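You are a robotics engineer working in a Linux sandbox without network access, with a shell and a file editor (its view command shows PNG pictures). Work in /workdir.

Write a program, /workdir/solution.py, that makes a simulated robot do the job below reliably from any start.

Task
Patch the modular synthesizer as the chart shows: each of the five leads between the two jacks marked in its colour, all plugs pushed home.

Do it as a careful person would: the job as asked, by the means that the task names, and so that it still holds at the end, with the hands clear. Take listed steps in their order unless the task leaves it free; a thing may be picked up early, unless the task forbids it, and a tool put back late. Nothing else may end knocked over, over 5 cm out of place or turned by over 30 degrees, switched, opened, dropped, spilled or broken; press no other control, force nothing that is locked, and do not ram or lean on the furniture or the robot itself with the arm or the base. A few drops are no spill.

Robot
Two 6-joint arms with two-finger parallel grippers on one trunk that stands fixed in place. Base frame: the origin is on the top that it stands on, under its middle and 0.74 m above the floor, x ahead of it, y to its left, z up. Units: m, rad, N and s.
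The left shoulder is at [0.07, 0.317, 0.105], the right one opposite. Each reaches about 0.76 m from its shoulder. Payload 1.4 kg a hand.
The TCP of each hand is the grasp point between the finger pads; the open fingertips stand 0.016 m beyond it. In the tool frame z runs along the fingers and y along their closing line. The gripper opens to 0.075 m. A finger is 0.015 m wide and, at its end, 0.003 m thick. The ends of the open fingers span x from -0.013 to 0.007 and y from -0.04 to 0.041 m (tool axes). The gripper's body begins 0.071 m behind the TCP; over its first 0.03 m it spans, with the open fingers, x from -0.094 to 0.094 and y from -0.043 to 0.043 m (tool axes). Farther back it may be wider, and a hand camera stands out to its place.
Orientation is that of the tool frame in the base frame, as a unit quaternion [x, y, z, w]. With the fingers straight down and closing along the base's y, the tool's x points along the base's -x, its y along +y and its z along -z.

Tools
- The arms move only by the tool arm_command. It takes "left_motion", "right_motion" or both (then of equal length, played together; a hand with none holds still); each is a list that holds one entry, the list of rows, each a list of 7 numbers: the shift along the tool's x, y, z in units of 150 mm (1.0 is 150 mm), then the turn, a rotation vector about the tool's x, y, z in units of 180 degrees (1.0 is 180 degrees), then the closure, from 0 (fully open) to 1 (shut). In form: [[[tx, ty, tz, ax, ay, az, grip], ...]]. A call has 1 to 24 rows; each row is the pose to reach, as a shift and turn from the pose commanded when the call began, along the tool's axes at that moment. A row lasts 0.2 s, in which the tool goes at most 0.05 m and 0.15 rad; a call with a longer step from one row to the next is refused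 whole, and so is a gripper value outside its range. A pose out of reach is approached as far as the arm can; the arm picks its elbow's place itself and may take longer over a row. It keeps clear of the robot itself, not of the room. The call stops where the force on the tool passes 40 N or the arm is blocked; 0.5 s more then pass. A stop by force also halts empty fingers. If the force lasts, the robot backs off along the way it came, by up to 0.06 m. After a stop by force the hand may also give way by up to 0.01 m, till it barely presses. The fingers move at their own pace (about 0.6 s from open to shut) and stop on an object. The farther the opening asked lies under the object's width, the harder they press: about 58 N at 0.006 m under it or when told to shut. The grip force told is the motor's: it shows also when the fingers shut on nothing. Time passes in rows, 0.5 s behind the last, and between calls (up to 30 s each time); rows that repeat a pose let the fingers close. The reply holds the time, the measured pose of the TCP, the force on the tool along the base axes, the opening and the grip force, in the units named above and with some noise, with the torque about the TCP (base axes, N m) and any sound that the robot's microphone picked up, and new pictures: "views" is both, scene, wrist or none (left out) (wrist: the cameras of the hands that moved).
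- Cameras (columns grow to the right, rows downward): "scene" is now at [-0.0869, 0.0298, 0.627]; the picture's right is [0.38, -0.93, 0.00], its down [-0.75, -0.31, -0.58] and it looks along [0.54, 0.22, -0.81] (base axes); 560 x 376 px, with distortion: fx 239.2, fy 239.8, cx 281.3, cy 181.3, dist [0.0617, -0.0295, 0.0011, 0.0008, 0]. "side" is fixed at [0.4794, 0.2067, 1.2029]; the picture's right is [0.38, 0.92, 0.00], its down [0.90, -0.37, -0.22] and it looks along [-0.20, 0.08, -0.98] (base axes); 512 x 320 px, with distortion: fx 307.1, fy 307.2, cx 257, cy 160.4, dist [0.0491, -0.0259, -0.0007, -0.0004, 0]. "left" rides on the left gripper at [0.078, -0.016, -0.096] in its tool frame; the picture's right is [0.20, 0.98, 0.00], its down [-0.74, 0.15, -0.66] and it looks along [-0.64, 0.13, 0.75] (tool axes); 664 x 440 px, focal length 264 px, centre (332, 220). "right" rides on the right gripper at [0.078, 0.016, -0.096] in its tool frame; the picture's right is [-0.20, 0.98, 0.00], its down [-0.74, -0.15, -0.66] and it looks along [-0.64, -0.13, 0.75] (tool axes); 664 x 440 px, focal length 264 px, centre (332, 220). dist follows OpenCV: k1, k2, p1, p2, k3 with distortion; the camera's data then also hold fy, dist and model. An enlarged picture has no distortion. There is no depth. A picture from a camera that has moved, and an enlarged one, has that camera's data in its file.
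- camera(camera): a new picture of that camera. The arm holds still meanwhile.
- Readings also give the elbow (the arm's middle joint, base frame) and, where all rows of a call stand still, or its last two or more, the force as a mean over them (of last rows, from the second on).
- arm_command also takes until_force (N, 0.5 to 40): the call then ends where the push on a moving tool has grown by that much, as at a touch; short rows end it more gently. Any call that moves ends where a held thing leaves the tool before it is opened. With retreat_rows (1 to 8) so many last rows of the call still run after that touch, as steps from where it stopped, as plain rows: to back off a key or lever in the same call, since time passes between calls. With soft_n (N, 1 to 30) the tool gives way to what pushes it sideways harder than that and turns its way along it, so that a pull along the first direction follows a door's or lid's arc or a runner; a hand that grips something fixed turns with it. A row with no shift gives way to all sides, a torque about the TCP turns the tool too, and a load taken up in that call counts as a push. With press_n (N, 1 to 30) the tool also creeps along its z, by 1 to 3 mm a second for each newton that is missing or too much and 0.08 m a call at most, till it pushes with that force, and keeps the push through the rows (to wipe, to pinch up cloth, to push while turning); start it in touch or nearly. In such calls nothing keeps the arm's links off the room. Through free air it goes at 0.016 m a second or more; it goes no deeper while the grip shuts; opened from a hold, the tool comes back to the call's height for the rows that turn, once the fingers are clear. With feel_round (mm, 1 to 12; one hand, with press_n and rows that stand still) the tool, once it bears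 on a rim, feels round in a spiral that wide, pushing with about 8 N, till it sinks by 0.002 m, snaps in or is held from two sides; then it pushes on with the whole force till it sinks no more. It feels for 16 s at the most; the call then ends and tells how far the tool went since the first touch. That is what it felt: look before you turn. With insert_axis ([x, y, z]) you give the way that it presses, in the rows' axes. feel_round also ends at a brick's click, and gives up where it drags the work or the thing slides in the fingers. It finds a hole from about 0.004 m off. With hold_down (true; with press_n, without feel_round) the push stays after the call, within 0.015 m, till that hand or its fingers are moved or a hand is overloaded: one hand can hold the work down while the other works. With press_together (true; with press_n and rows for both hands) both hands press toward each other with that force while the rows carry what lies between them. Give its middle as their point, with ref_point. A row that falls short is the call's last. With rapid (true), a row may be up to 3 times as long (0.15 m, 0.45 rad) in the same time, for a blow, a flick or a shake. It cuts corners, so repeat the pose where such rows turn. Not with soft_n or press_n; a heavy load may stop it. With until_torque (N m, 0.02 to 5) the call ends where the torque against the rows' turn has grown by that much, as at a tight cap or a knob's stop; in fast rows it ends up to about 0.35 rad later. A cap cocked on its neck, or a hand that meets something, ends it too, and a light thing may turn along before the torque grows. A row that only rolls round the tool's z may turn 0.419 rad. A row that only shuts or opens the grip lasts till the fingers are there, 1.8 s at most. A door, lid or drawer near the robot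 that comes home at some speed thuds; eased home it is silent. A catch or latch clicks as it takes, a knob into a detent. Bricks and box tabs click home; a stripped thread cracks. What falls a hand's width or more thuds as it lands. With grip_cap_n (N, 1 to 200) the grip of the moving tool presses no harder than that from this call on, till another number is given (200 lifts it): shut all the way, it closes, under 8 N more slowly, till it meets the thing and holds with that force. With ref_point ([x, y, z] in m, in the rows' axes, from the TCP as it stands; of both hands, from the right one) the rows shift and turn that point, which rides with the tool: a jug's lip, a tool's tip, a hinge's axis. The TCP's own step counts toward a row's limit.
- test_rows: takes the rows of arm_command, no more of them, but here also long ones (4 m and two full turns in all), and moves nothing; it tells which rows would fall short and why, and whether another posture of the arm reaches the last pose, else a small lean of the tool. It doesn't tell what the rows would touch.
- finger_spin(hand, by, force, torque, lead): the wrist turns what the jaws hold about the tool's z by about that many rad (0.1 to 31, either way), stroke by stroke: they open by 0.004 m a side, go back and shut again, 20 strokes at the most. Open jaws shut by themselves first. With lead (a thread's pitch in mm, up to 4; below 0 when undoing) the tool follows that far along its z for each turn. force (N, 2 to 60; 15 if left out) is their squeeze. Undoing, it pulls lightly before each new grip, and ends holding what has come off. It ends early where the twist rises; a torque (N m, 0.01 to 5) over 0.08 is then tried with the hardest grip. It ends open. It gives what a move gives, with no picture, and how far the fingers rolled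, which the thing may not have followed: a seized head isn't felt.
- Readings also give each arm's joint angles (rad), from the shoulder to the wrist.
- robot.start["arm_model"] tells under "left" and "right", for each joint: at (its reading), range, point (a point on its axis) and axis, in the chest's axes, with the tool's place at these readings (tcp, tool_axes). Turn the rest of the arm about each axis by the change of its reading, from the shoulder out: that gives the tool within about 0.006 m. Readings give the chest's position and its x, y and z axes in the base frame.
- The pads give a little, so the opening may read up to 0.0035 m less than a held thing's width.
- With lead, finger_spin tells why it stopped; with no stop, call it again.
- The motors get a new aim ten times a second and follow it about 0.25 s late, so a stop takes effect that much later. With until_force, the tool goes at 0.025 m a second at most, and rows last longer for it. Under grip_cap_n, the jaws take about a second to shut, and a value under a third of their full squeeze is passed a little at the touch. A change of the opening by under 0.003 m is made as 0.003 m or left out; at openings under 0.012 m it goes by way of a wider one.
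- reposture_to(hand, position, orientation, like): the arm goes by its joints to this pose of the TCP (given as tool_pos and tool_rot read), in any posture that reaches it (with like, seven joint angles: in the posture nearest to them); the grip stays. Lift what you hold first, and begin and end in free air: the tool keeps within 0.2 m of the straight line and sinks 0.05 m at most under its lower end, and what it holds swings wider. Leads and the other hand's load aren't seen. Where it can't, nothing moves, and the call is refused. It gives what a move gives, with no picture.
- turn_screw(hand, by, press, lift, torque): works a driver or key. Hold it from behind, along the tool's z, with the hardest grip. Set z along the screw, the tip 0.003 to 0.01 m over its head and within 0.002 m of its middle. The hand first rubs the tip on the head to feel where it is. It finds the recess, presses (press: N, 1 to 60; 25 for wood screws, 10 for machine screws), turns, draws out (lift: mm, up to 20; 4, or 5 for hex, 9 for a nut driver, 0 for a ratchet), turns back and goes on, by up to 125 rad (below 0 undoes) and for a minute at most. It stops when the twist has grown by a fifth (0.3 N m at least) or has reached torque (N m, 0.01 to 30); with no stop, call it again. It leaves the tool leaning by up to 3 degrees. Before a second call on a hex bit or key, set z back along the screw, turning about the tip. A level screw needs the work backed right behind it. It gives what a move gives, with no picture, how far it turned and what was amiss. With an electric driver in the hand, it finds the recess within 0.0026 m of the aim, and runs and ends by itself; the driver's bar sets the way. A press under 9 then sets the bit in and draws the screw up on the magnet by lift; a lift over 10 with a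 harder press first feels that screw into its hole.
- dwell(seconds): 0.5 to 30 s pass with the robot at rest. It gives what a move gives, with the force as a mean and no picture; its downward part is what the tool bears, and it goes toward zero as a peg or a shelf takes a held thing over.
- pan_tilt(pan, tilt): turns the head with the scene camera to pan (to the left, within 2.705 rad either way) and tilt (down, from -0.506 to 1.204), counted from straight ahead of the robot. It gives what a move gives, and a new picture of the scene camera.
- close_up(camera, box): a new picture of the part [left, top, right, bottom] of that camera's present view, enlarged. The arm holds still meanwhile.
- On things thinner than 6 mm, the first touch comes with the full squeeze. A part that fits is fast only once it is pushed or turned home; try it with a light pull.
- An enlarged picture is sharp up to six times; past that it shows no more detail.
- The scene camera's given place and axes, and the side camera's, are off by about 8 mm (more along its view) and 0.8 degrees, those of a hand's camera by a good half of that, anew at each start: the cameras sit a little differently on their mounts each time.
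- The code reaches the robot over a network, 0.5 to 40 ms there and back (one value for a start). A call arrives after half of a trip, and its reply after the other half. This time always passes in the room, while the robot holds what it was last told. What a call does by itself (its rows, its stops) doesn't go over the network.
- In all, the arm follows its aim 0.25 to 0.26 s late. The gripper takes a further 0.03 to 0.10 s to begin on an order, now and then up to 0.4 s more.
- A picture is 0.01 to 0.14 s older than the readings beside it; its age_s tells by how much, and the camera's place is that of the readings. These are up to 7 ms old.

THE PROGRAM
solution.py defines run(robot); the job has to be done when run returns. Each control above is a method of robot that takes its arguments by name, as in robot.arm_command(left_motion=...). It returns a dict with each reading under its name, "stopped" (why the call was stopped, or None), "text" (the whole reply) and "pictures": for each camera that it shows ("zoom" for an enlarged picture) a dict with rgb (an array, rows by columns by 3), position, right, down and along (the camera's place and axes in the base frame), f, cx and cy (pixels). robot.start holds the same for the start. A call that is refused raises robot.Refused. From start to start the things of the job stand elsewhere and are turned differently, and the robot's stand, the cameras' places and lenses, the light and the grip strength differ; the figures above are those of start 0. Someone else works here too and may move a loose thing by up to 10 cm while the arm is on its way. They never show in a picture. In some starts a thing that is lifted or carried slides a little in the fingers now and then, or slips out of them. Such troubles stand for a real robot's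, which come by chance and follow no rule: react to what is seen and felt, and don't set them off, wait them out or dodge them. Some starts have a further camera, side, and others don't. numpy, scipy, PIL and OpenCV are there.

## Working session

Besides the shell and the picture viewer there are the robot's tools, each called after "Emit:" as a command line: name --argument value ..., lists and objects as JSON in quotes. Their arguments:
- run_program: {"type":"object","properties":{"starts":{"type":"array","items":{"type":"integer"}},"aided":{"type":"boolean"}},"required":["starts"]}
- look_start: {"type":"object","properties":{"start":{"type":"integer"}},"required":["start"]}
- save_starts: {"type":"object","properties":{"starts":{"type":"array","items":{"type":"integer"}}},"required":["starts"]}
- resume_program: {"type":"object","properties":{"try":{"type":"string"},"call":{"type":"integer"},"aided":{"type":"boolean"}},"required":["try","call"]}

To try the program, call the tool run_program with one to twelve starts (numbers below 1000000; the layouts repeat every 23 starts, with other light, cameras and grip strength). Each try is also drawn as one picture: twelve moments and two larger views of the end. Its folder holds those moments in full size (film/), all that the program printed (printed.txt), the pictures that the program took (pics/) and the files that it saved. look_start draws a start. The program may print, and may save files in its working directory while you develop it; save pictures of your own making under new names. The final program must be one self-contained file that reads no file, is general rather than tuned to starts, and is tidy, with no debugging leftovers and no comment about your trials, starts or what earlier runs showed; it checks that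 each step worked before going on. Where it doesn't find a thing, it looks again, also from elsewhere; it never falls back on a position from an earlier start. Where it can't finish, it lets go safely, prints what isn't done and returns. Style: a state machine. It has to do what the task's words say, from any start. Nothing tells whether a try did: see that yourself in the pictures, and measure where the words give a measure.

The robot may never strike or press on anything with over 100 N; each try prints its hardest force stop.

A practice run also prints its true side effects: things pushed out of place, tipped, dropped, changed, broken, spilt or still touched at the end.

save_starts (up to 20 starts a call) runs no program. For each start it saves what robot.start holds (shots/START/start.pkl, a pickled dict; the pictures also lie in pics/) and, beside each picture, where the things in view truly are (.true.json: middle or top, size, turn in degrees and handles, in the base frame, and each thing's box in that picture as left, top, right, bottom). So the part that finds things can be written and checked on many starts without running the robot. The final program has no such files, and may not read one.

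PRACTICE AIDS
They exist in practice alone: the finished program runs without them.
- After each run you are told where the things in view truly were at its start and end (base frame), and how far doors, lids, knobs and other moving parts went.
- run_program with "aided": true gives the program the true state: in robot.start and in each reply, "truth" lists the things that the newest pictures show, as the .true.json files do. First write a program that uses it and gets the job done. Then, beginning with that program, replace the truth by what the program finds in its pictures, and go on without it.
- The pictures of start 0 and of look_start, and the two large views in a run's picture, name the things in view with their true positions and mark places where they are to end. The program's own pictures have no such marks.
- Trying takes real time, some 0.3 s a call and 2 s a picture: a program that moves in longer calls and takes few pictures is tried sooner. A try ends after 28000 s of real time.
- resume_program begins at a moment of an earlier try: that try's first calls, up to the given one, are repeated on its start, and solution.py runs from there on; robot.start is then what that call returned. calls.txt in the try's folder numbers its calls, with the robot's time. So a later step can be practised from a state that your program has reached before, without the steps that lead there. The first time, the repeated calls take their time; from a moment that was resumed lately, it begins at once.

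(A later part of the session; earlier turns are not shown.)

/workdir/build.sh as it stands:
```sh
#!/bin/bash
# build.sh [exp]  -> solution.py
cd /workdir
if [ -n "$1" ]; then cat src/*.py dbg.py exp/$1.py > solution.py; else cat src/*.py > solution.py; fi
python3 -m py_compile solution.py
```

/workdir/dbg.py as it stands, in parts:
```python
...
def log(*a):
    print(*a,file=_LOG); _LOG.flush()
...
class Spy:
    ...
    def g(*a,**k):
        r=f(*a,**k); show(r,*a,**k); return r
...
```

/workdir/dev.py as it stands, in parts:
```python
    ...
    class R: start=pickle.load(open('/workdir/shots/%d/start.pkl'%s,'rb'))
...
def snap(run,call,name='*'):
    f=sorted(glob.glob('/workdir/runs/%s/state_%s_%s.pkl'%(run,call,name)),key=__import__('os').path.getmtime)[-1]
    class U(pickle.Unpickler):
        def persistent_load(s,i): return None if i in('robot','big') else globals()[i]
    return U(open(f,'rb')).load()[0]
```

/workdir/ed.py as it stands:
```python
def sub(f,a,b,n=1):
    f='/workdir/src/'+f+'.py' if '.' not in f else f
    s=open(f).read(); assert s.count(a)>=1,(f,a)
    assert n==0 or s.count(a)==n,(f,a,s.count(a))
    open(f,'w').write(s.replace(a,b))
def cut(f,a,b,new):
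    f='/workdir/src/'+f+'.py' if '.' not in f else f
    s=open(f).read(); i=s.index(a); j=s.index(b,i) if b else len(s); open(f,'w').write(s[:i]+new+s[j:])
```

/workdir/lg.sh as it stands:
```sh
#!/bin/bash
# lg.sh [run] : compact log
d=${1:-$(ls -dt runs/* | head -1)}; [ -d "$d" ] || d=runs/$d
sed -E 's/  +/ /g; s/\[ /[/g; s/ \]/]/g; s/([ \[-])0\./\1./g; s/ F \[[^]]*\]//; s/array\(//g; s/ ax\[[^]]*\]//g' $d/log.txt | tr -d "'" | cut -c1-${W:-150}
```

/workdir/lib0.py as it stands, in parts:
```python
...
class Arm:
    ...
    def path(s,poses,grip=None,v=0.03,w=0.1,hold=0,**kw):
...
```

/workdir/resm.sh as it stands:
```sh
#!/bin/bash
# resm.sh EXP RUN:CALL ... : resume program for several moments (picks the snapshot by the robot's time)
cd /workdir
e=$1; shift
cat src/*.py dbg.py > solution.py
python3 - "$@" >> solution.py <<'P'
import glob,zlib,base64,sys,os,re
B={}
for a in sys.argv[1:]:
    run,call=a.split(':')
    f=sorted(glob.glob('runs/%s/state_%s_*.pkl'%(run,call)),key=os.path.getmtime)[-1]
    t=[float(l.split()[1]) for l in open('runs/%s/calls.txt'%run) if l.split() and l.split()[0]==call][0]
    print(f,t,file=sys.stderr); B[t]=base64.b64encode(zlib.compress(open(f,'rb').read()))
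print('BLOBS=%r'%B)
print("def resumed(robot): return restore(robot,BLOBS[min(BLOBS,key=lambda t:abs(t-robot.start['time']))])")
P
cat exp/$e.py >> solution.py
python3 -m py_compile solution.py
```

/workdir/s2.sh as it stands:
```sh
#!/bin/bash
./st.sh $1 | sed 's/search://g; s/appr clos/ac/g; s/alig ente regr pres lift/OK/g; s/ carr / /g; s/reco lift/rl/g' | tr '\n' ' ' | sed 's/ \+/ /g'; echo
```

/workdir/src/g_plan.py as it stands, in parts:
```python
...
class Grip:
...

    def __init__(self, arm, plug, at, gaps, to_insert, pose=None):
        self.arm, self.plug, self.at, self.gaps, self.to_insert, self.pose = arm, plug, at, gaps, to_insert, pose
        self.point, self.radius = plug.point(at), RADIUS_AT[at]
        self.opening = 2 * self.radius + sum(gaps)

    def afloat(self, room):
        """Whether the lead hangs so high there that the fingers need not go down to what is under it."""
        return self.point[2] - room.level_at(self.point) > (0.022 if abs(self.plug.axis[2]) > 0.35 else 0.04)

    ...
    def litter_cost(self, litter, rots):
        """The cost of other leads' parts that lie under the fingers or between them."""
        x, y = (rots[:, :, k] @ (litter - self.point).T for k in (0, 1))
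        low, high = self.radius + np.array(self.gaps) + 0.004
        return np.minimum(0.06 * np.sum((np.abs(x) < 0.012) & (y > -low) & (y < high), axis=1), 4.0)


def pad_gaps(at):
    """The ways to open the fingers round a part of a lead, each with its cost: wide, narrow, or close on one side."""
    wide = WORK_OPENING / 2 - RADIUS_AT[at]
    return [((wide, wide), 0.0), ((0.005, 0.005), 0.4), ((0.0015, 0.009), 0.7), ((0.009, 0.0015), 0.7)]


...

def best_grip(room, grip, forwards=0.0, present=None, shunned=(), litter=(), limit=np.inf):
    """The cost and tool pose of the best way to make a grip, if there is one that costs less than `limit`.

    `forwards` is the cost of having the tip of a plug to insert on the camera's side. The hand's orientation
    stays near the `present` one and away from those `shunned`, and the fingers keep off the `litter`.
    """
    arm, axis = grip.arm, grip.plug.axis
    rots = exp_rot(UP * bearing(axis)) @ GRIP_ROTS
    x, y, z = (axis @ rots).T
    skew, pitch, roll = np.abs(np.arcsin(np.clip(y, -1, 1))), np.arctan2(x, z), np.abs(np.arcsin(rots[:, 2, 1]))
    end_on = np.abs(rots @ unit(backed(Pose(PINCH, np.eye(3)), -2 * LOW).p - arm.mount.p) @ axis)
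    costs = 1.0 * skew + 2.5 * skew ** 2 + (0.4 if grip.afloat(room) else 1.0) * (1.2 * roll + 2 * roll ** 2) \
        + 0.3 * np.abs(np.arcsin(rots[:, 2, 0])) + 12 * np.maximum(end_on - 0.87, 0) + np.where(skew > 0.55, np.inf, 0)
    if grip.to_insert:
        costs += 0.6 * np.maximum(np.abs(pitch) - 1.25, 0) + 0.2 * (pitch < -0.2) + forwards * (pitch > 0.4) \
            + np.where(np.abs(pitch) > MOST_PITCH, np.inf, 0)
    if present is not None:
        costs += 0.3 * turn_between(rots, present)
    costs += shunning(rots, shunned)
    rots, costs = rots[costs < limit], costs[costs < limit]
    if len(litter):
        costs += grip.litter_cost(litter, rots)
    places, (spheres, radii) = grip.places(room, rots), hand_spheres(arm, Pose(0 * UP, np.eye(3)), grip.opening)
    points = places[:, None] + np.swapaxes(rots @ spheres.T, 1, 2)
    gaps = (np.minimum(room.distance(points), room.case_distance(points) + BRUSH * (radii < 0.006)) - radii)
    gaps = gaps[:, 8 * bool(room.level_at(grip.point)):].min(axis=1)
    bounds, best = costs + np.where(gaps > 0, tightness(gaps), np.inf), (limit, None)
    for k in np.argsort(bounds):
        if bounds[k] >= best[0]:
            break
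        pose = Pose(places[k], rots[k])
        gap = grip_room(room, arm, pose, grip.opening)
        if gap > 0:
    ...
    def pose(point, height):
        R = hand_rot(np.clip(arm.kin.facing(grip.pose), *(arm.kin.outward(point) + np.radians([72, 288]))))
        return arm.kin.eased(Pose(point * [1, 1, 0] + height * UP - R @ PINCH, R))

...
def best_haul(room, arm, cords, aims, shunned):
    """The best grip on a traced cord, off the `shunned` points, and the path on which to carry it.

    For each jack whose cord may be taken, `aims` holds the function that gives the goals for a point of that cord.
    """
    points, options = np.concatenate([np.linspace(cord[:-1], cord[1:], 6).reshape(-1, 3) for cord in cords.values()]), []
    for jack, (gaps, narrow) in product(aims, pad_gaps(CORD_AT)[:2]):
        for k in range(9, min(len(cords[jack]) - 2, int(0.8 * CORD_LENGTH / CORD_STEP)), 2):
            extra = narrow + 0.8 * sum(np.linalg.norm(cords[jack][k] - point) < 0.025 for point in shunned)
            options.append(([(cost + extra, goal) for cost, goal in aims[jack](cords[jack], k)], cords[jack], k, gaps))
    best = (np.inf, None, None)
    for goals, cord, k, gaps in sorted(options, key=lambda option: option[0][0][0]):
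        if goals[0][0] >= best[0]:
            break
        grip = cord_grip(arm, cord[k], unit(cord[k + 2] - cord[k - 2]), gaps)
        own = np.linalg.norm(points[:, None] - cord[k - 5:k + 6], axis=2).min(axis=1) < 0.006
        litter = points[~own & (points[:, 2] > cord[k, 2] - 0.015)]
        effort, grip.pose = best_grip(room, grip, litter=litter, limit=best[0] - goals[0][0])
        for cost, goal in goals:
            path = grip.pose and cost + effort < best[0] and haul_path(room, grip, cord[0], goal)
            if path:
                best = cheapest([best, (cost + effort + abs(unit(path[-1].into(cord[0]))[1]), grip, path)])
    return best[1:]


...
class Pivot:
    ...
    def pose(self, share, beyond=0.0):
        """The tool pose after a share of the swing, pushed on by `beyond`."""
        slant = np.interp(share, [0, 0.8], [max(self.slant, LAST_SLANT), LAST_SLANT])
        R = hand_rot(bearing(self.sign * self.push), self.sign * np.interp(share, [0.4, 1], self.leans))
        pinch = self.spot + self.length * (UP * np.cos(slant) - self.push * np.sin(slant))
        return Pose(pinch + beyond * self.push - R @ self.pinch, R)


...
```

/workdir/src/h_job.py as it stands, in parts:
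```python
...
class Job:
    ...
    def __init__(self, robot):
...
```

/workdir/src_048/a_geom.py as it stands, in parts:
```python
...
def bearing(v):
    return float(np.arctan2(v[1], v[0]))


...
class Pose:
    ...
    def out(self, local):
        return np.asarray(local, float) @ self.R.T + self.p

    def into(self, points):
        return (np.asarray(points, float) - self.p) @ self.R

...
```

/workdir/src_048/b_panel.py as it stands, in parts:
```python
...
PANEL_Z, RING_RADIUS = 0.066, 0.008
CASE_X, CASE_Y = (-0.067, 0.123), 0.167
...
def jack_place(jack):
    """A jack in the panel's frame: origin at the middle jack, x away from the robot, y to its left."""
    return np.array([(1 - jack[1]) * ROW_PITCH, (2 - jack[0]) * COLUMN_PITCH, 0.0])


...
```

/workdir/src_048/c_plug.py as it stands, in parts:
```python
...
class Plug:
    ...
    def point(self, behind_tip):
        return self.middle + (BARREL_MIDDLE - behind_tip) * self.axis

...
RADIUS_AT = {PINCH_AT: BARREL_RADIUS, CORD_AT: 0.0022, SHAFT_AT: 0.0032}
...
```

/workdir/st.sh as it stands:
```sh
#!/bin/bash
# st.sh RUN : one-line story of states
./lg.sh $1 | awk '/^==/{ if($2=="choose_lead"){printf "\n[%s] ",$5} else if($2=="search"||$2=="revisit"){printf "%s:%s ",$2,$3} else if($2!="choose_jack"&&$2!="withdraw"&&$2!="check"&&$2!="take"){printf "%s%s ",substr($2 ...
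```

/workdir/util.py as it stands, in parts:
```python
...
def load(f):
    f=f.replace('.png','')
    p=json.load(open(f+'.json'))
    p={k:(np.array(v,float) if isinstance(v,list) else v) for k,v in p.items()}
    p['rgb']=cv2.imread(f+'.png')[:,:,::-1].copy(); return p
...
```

View /workdir/v/a.png

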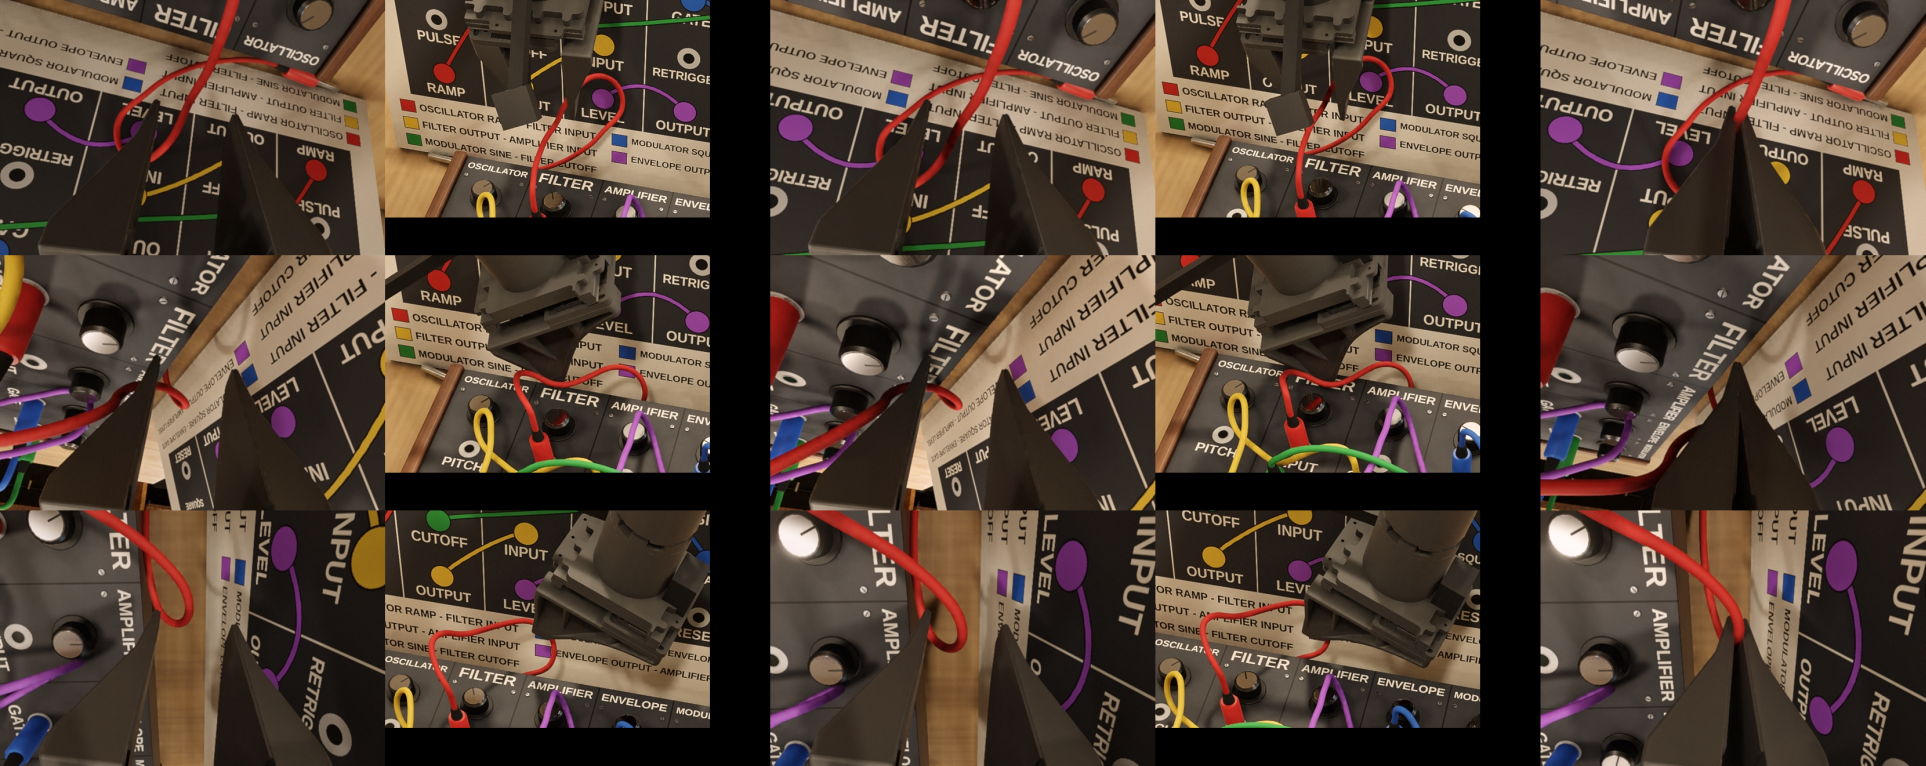

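```bash
cd /workdir; grep -n "def litter_round" -A16 src/cc_find.py; cat > /tmp/e3.py <<'E'
exec(open('/workdir/ed.py').read())
sub('g_plan','''    def __init__(self, arm, plug, at, gaps, to_insert, pose=None):
        self.arm, self.plug, self.at, self.gaps, self.to_insert, self.pose = arm, plug, at, gaps, to_insert, pose
        self.point, self.radius = plug.point(at), RADIUS_AT[at]
''','''    def __init__(self, arm, plug, at, gaps, to_insert):
        self.arm, self.plug, self.at, self.gaps, self.to_insert = arm, plug, at, gaps, to_insert
        self.point, self.radius, self.pose = plug.point(at), RADIUS_AT[at], None
''')
sub('g_plan','''        return np.minimum(0.06 * np.sum((np.abs(x) < 0.012) & (y > -low) & (y < high), axis=1), 4.0)
''','''        return np.minimum(0.06 * np.sum((np.abs(x) < 0.012) & (y > -low) & (y < high), axis=1), 4.0)

    def fouling_cost(self, course, rots):
        """The cost of having a finger come down on the `course` of the cord that it is to take, which pushes that away."""
        x, y, z = (rots[:, :, k] @ (course - self.point).T for k in range(3))
        up, aside = 0.012 - z, np.abs(y) - self.opening / 2
        return 3.0 * np.any((up > 0) & (x < 0.013) & (x > -0.014 - 0.7 * up) & (aside > -0.005) & (aside < 0.006 + 0.4 * up), axis=1)
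''')
sub('g_plan','''def best_grip(room, grip, forwards=0.0, present=None, shunned=(), litter=(), limit=np.inf):''','''def best_grip(room, grip, forwards=0.0, present=None, shunned=(), litter=(), limit=np.inf, course=()):''')
sub('g_plan','''    stays near the `present` one and away from those `shunned`, and the fingers keep off the `litter`.''','''    stays near the `present` one and away from those `shunned`; the fingers keep off the `litter` and the cord's `course`.''')
sub('g_plan','''        costs += grip.litter_cost(litter, rots)
''','''        costs += grip.litter_cost(litter, rots)
    if len(course):
        costs += grip.fouling_cost(course, rots)
''')
sub('g_plan','''best_grip(room, grip, litter=litter, limit=best[0] - goals[0][0])''','''best_grip(room, grip, litter=litter, limit=best[0] - goals[0][0], course=cord)''')
E
python3 /tmp/e3.py; grep -n "Grip(" src/*.py; cat > t69.py <<'E'
from dev import *
import os,time
for run in sys.argv[1:]:
  for f in sorted(glob.glob('runs/%s/state_*_haul.pkl'%run),key=lambda f:int(os.path.basename(f).split('_')[1])):
    call=int(os.path.basename(f).split('_')[1]); job=snap(run,call,'haul'); room=job.room; arm=job.left
    if not os.path.exists('runs/%s/cords_%d.pkl'%(run,call)): continue
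    cords=pickle.load(open('runs/%s/cords_%d.pkl'%(run,call),'rb'))
    jack=min(cords,key=lambda j:np.linalg.norm(cords[j]-job.grip.point,axis=1).min()); cord=cords[jack]
    L=open('runs/%s/log.txt'%run).read().split('== haul')
    seg=[s for s in L if ' call %d '%call in s[:30]][0].split('\n==')[0]
    print(run,call,'foul',job.grip.fouling_cost(cord,job.grip.pose.R[None]),'afloat',job.grip.afloat(room),'MISS' if ' o 0.0 ' in seg else 'caught',job.grip.point.round(3))
    if job.hauls.get('foot'): continue
    side = np.sign(jack_place(jack)[1] + 0.4 * room.panel.into(cord[-1])[1])
    place = room.panel.out([0.0, side * (CASE_Y + 0.06), -PANEL_Z])
    t=time.time(); g,way=best_haul(room,arm,cords,{jack:partial(dragging_goals,room,place)},[])
    if g: print('     k',np.argmin(np.linalg.norm(cord-g.point,axis=1)),g.point.round(3),g.pose.R[:,2].round(2),int(np.degrees(bearing(g.pose.R[:,0]))),g.gaps[0],g.fouling_cost(cord,g.pose.R[None]),'->',way[-1].p.round(3),'%.1fs'%(time.time()-t))
E
python3 t69.py 048_start99 051_start99 052_start99 048_start97 048_start111 $(cd runs; ls -d 04[0-7]_*)
```

```text
src/g_plan.py:54:        grip = Grip(self.arm, plug, self.at, self.gaps, self.to_insert)
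src/g_plan.py:143:    return Grip(arm, Plug(None, point + (CORD_AT - BARREL_MIDDLE) * way, way), CORD_AT, gaps, False)
src/h_job.py:262:                    grip = Grip(arm, plug, at, gaps, to_insert)
048_start99 1331 foul [0.] afloat True caught [0.303 0.226 0.13 ]
     k 15 [0.303 0.226 0.13 ] [ 0.14 -0.   -0.99] 178 0.0143 [0.] -> [0.204 0.267 0.147] 3.5s
048_start99 1447 foul [0.] afloat True caught [0.301 0.221 0.129]
     k 15 [0.301 0.221 0.129] [ 0.14 -0.02 -0.99] 171 0.0143 [0.] -> [0.202 0.269 0.147] 5.2s
048_start99 1562 foul [0.] afloat True caught [0.299 0.219 0.128]
     k 15 [0.299 0.219 0.128] [ 0.14 -0.03 -0.99] 166 0.0143 [0.] -> [0.202 0.269 0.147] 6.1s
048_start99 1764 foul [0.] afloat True caught [0.266 0.225 0.139]
     k 33 [0.336 0.17  0.061] [ 0.14  0.36 -0.92] 20 0.0143 [0.] -> [0.192 0.369 0.153] 0.4s
048_start99 1945 foul [3.] afloat True MISS [0.337 0.175 0.078]
     k 27 [0.337 0.175 0.078] [ 0.11  0.16 -0.98] 102 0.0143 [0.] -> [0.199 0.34  0.147] 0.1s
048_start99 2123 foul [3.] afloat True MISS [0.337 0.176 0.077]
     k 27 [0.337 0.176 0.077] [ 0.26  0.16 -0.95] 96 0.0143 [0.] -> [0.2   0.34  0.147] 0.1s
048_start99 2239 foul [3.] afloat True MISS [0.337 0.175 0.076]
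     k 31 [0.332 0.164 0.056] [-0.07 -0.12 -0.99] 57 0.0143 [0.] -> [0.194 0.357 0.151] 0.2s
051_start99 1331 foul [0.] afloat True caught [0.304 0.226 0.13 ]
     k 15 [0.304 0.226 0.13 ] [ 0.14  0.   -0.99] -178 0.0143 [0.] -> [0.204 0.267 0.147] 3.0s
051_start99 1546 foul [3.] afloat True MISS [0.314 0.215 0.081]
     k 35 [0.323 0.2   0.097] [ 0.28  0.39 -0.88] 15 0.0143 [0.] -> [0.189 0.374 0.155] 0.6s
051_start99 1659 foul [3.] afloat True MISS [0.33  0.181 0.095]
     k 27 [0.33  0.181 0.095] [ 0.11  0.16 -0.98] 100 0.0143 [0.] -> [0.199 0.336 0.147] 0.1s
051_start99 1774 foul [3.] afloat True MISS [0.328 0.18  0.087]
     k 27 [0.328 0.18  0.087] [ 0.12  0.28 -0.95] 94 0.0143 [0.] -> [0.2   0.338 0.147] 0.1s
051_start99 1888 foul [3.] afloat True caught [0.329 0.18  0.084]
     k 27 [0.329 0.18  0.084] [ 0.12  0.16 -0.98] 98 0.0143 [0.] -> [0.201 0.338 0.147] 0.1s
052_start99 1331 foul [0.] afloat True caught [0.304 0.226 0.131]
     k 15 [0.304 0.226 0.131] [ 0.14  0.01 -0.99] -175 0.0143 [0.] -> [0.204 0.269 0.147] 3.0s
052_start99 1406 foul [3.] afloat False MISS [0.31  0.225 0.075]
     k 41 [0.31  0.225 0.075] [ 0.14 -0.4  -0.9 ] -91 0.0143 [0.] -> [0.185 0.388 0.203] 0.4s
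052_start99 1470 foul [0.] afloat True caught [0.334 0.182 0.094]
     k 31 [0.329 0.176 0.085] [ 0.32  0.25 -0.91] 38 0.0143 [0.] -> [0.194 0.357 0.151] 0.8s
048_start97 686 foul [3.] afloat True caught [0.349 0.416 0.149]
     k 41 [0.344 0.422 0.14 ] [ 0.18 -0.21 -0.96] 131 0.0143 [0.] -> [0.209 0.532 0.203] 0.7s
048_start111 750 foul [3.] afloat True caught [0.337 0.337 0.141]
     k 41 [0.331 0.342 0.132] [ 0.32 -0.26 -0.91] -38 0.0143 [0.] -> [0.154 0.432 0.203] 0.9s
041_start41 1369 foul [3.] afloat True caught [0.139 0.373 0.069]
045_start43 775 foul [0.] afloat True caught [0.138 0.394 0.074]
     k 37 [0.162 0.394 0.048] [ 0.37 -0.41 -0.83] -100 0.0143 [0.] -> [0.201 0.414 0.232] 0.5s
045_start43 935 foul [3.] afloat True caught [0.142 0.396 0.085]
     k 39 [0.174 0.397 0.04 ] [ 0.05 -0.27 -0.96] -169 0.005 [0.] -> [0.157 0.441 0.198] 0.8s
046_start43 775 foul [3.] afloat True caught [0.173 0.396 0.043]
     k 33 [0.144 0.395 0.063] [ 0.29 -0.11 -0.95] -86 0.0143 [0.] -> [0.172 0.394 0.219] 0.6s
047_start41 1369 foul [3.] afloat True caught [0.139 0.372 0.07 ]
```

```bash
cd /workdir; sed -i 's/return 3.0 \* np.any((up > 0)/return 1.5 * np.any((up > 0)/' src/g_plan.py; python3 t69.py 051_start99 052_start99 048_start97 048_start111 | grep " k "; ./resm.sh pv 048_start99:1293
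```

```text
     k 15 [0.304 0.226 0.13 ] [ 0.14  0.   -0.99] -178 0.0143 [0.] -> [0.204 0.267 0.147] 3.3s
     k 35 [0.323 0.2   0.097] [ 0.28  0.39 -0.88] 15 0.0143 [0.] -> [0.189 0.374 0.155] 0.7s
     k 27 [0.33  0.181 0.095] [ 0.11  0.16 -0.98] 100 0.0143 [0.] -> [0.199 0.336 0.147] 0.1s
     k 27 [0.328 0.18  0.087] [ 0.12  0.28 -0.95] 94 0.0143 [0.] -> [0.2   0.338 0.147] 0.1s
     k 27 [0.329 0.18  0.084] [ 0.12  0.16 -0.98] 98 0.0143 [0.] -> [0.201 0.338 0.147] 0.1s
     k 15 [0.304 0.226 0.131] [ 0.14  0.01 -0.99] -175 0.0143 [0.] -> [0.204 0.269 0.147] 3.8s
     k 41 [0.31  0.225 0.075] [ 0.14 -0.4  -0.9 ] -91 0.0143 [0.] -> [0.185 0.388 0.203] 0.4s
     k 31 [0.329 0.176 0.085] [ 0.32  0.25 -0.91] 38 0.0143 [0.] -> [0.194 0.357 0.151] 0.8s
     k 41 [0.344 0.422 0.14 ] [ 0.18 -0.21 -0.96] 131 0.0143 [0.] -> [0.209 0.532 0.203] 0.7s
     k 41 [0.331 0.342 0.132] [ 0.32 -0.26 -0.91] -38 0.0143 [0.] -> [0.154 0.432 0.203] 0.9s
runs/048_start99/state_1293_fetch.pkl 1313.7
```

Emit:
resume_program --try "048_start99" --call 1293

```text
start 99: the program ran to its end; ended at 1746 s after 409 calls; force stops 0; side effects: ms red lead a is still touched; picture: runs/053_start99/film.png
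truly, at the start (base frame, m): red patch lead middle [0.255, 0.749, 0.003]; red patch plug middle [0.299, 0.631, 0.007], turned -167.0 degrees; red patch plug middle [0.259, 0.623, 0.007], turned -167.0 degrees; yellow patch lead middle [0.287, -0.311, 0.003]; yellow patch plug middle [0.268, -0.187, 0.007], turned 1.0 degrees; yellow patch plug middle [0.308, -0.188, 0.007], turned 1.0 degrees; green patch lead middle [0.379, 0.635, 0.003]; green patch plug middle [0.441, 0.527, 0.007], turned -157.0 degrees; green patch plug middle [0.404, 0.512, 0.007], turned -157.0 degrees; blue patch lead middle [0.371, -0.306, 0.003]; blue patch plug middle [0.351, -0.183, 0.007], turned 2.0 degrees; blue patch plug middle [0.391, -0.183, 0.007], turned 2.0 degrees; purple patch lead middle [0.432, -0.246, 0.003]; purple patch plug middle [0.434, -0.121, 0.007], turned -8.0 degrees; purple patch plug middle [0.473, -0.129, 0.007], turned -9.0 degrees; modular synthesizer middle [0.224, 0.198, 0.04], turned -91.0 degrees
truly, at the end (base frame, m): red patch lead middle [0.172, 0.305, 0.087]; red patch plug middle [0.277, 0.382, 0.068], turned -84.0 degrees; red patch plug middle [0.233, 0.22, 0.074], turned 18.0 degrees; yellow patch lead middle [0.192, 0.228, 0.113]; yellow patch plug middle [0.145, 0.219, 0.074], turned -178.0 degrees; yellow patch plug middle [0.19, 0.157, 0.074], turned -71.0 degrees; green patch lead middle [0.195, 0.094, 0.115]; green patch plug middle [0.189, 0.219, 0.074], turned 46.0 degrees; green patch plug middle [0.235, 0.034, 0.074], turned 114.0 degrees; blue patch lead middle [0.18, 0.062, 0.098]; blue patch plug middle [0.234, 0.096, 0.074], turned 82.0 degrees; blue patch plug middle [0.191, 0.033, 0.077], turned 112.0 degrees; purple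 patch lead middle [0.207, 0.133, 0.109]; purple patch plug middle [0.146, 0.157, 0.074], turned -163.0 degrees; purple patch plug middle [0.146, 0.095, 0.074], turned -76.0 degrees; patch chart middle [0.423, 0.21, 0.144], turned -89.0 degrees
seated 9 home 8 hitches 5
```

```bash
cd /workdir; ./s2.sh 053_start99; ./lg.sh 053_start99 | grep "^== \(fetch\|haul\)\|^ haul\|^ loose \[r\| grip (" | cut -c1-170; cp -r src src_053
```

```text
fetc haul lift [1360] red fetc haul lift [1501] red <<SNAG>> shed lift [1517] insp [1524] red fetc haul lift [1650] red ac 
== fetch red call 1293 t1314
 haul ([.304, .226, .131]), [1. , . , -.09]), [14., 14.]), [.14, .01, -.99]), -175, 12, [.204, .269, .147]), -175)
== haul red call 1331 t1350
 loose [red [.335 .3485 .0082] dir76 pitch104 s1.00]
 loose [red [.3315 .3491 .0086] dir73 pitch118 s0.98]
== fetch red call 1406 t1436
 haul ([.324, .202, .096]), [-.43, .49, -.76]), [14., 14.]), [.12, .36, -.92]), 22, 21, [.189, .376, .155]), 101)
== haul red call 1451 t1480
 loose [red [.0446 .262 .0036] dir126 pitch-90 s0.57]
== fetch red call 1573 t1614
 haul ([.254, .306, .124]), [.31, -.83, -.46]), [14., 14.]), [.13, .04, -.99]), 106, 15, [.187, .392, .203]), 107)
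== haul red call 1618 t1658
 loose [red [.2723 .391 .0049] dir17 pitch95 s1.00]
 grip (left, True, .051, [10.0, 10.0], red [.2723 .391 .0049] dir17 pitch95 s1.00, [.13, .05, -.99]), -158)
 loose [red [.2782 .385 .0058] dir17 pitch97 s0.99]
 grip (left, True, .051, [10.0, 10.0], red [.2782 .385 .0058] dir17 pitch97 s0.99, [.13, .05, -.99]), -158)
 loose [red [.2749 .3815 .0098] dir17 pitch99 s1.00]
```

```bash
cd /workdir; ./build.sh full
```

```text
(no output)
```

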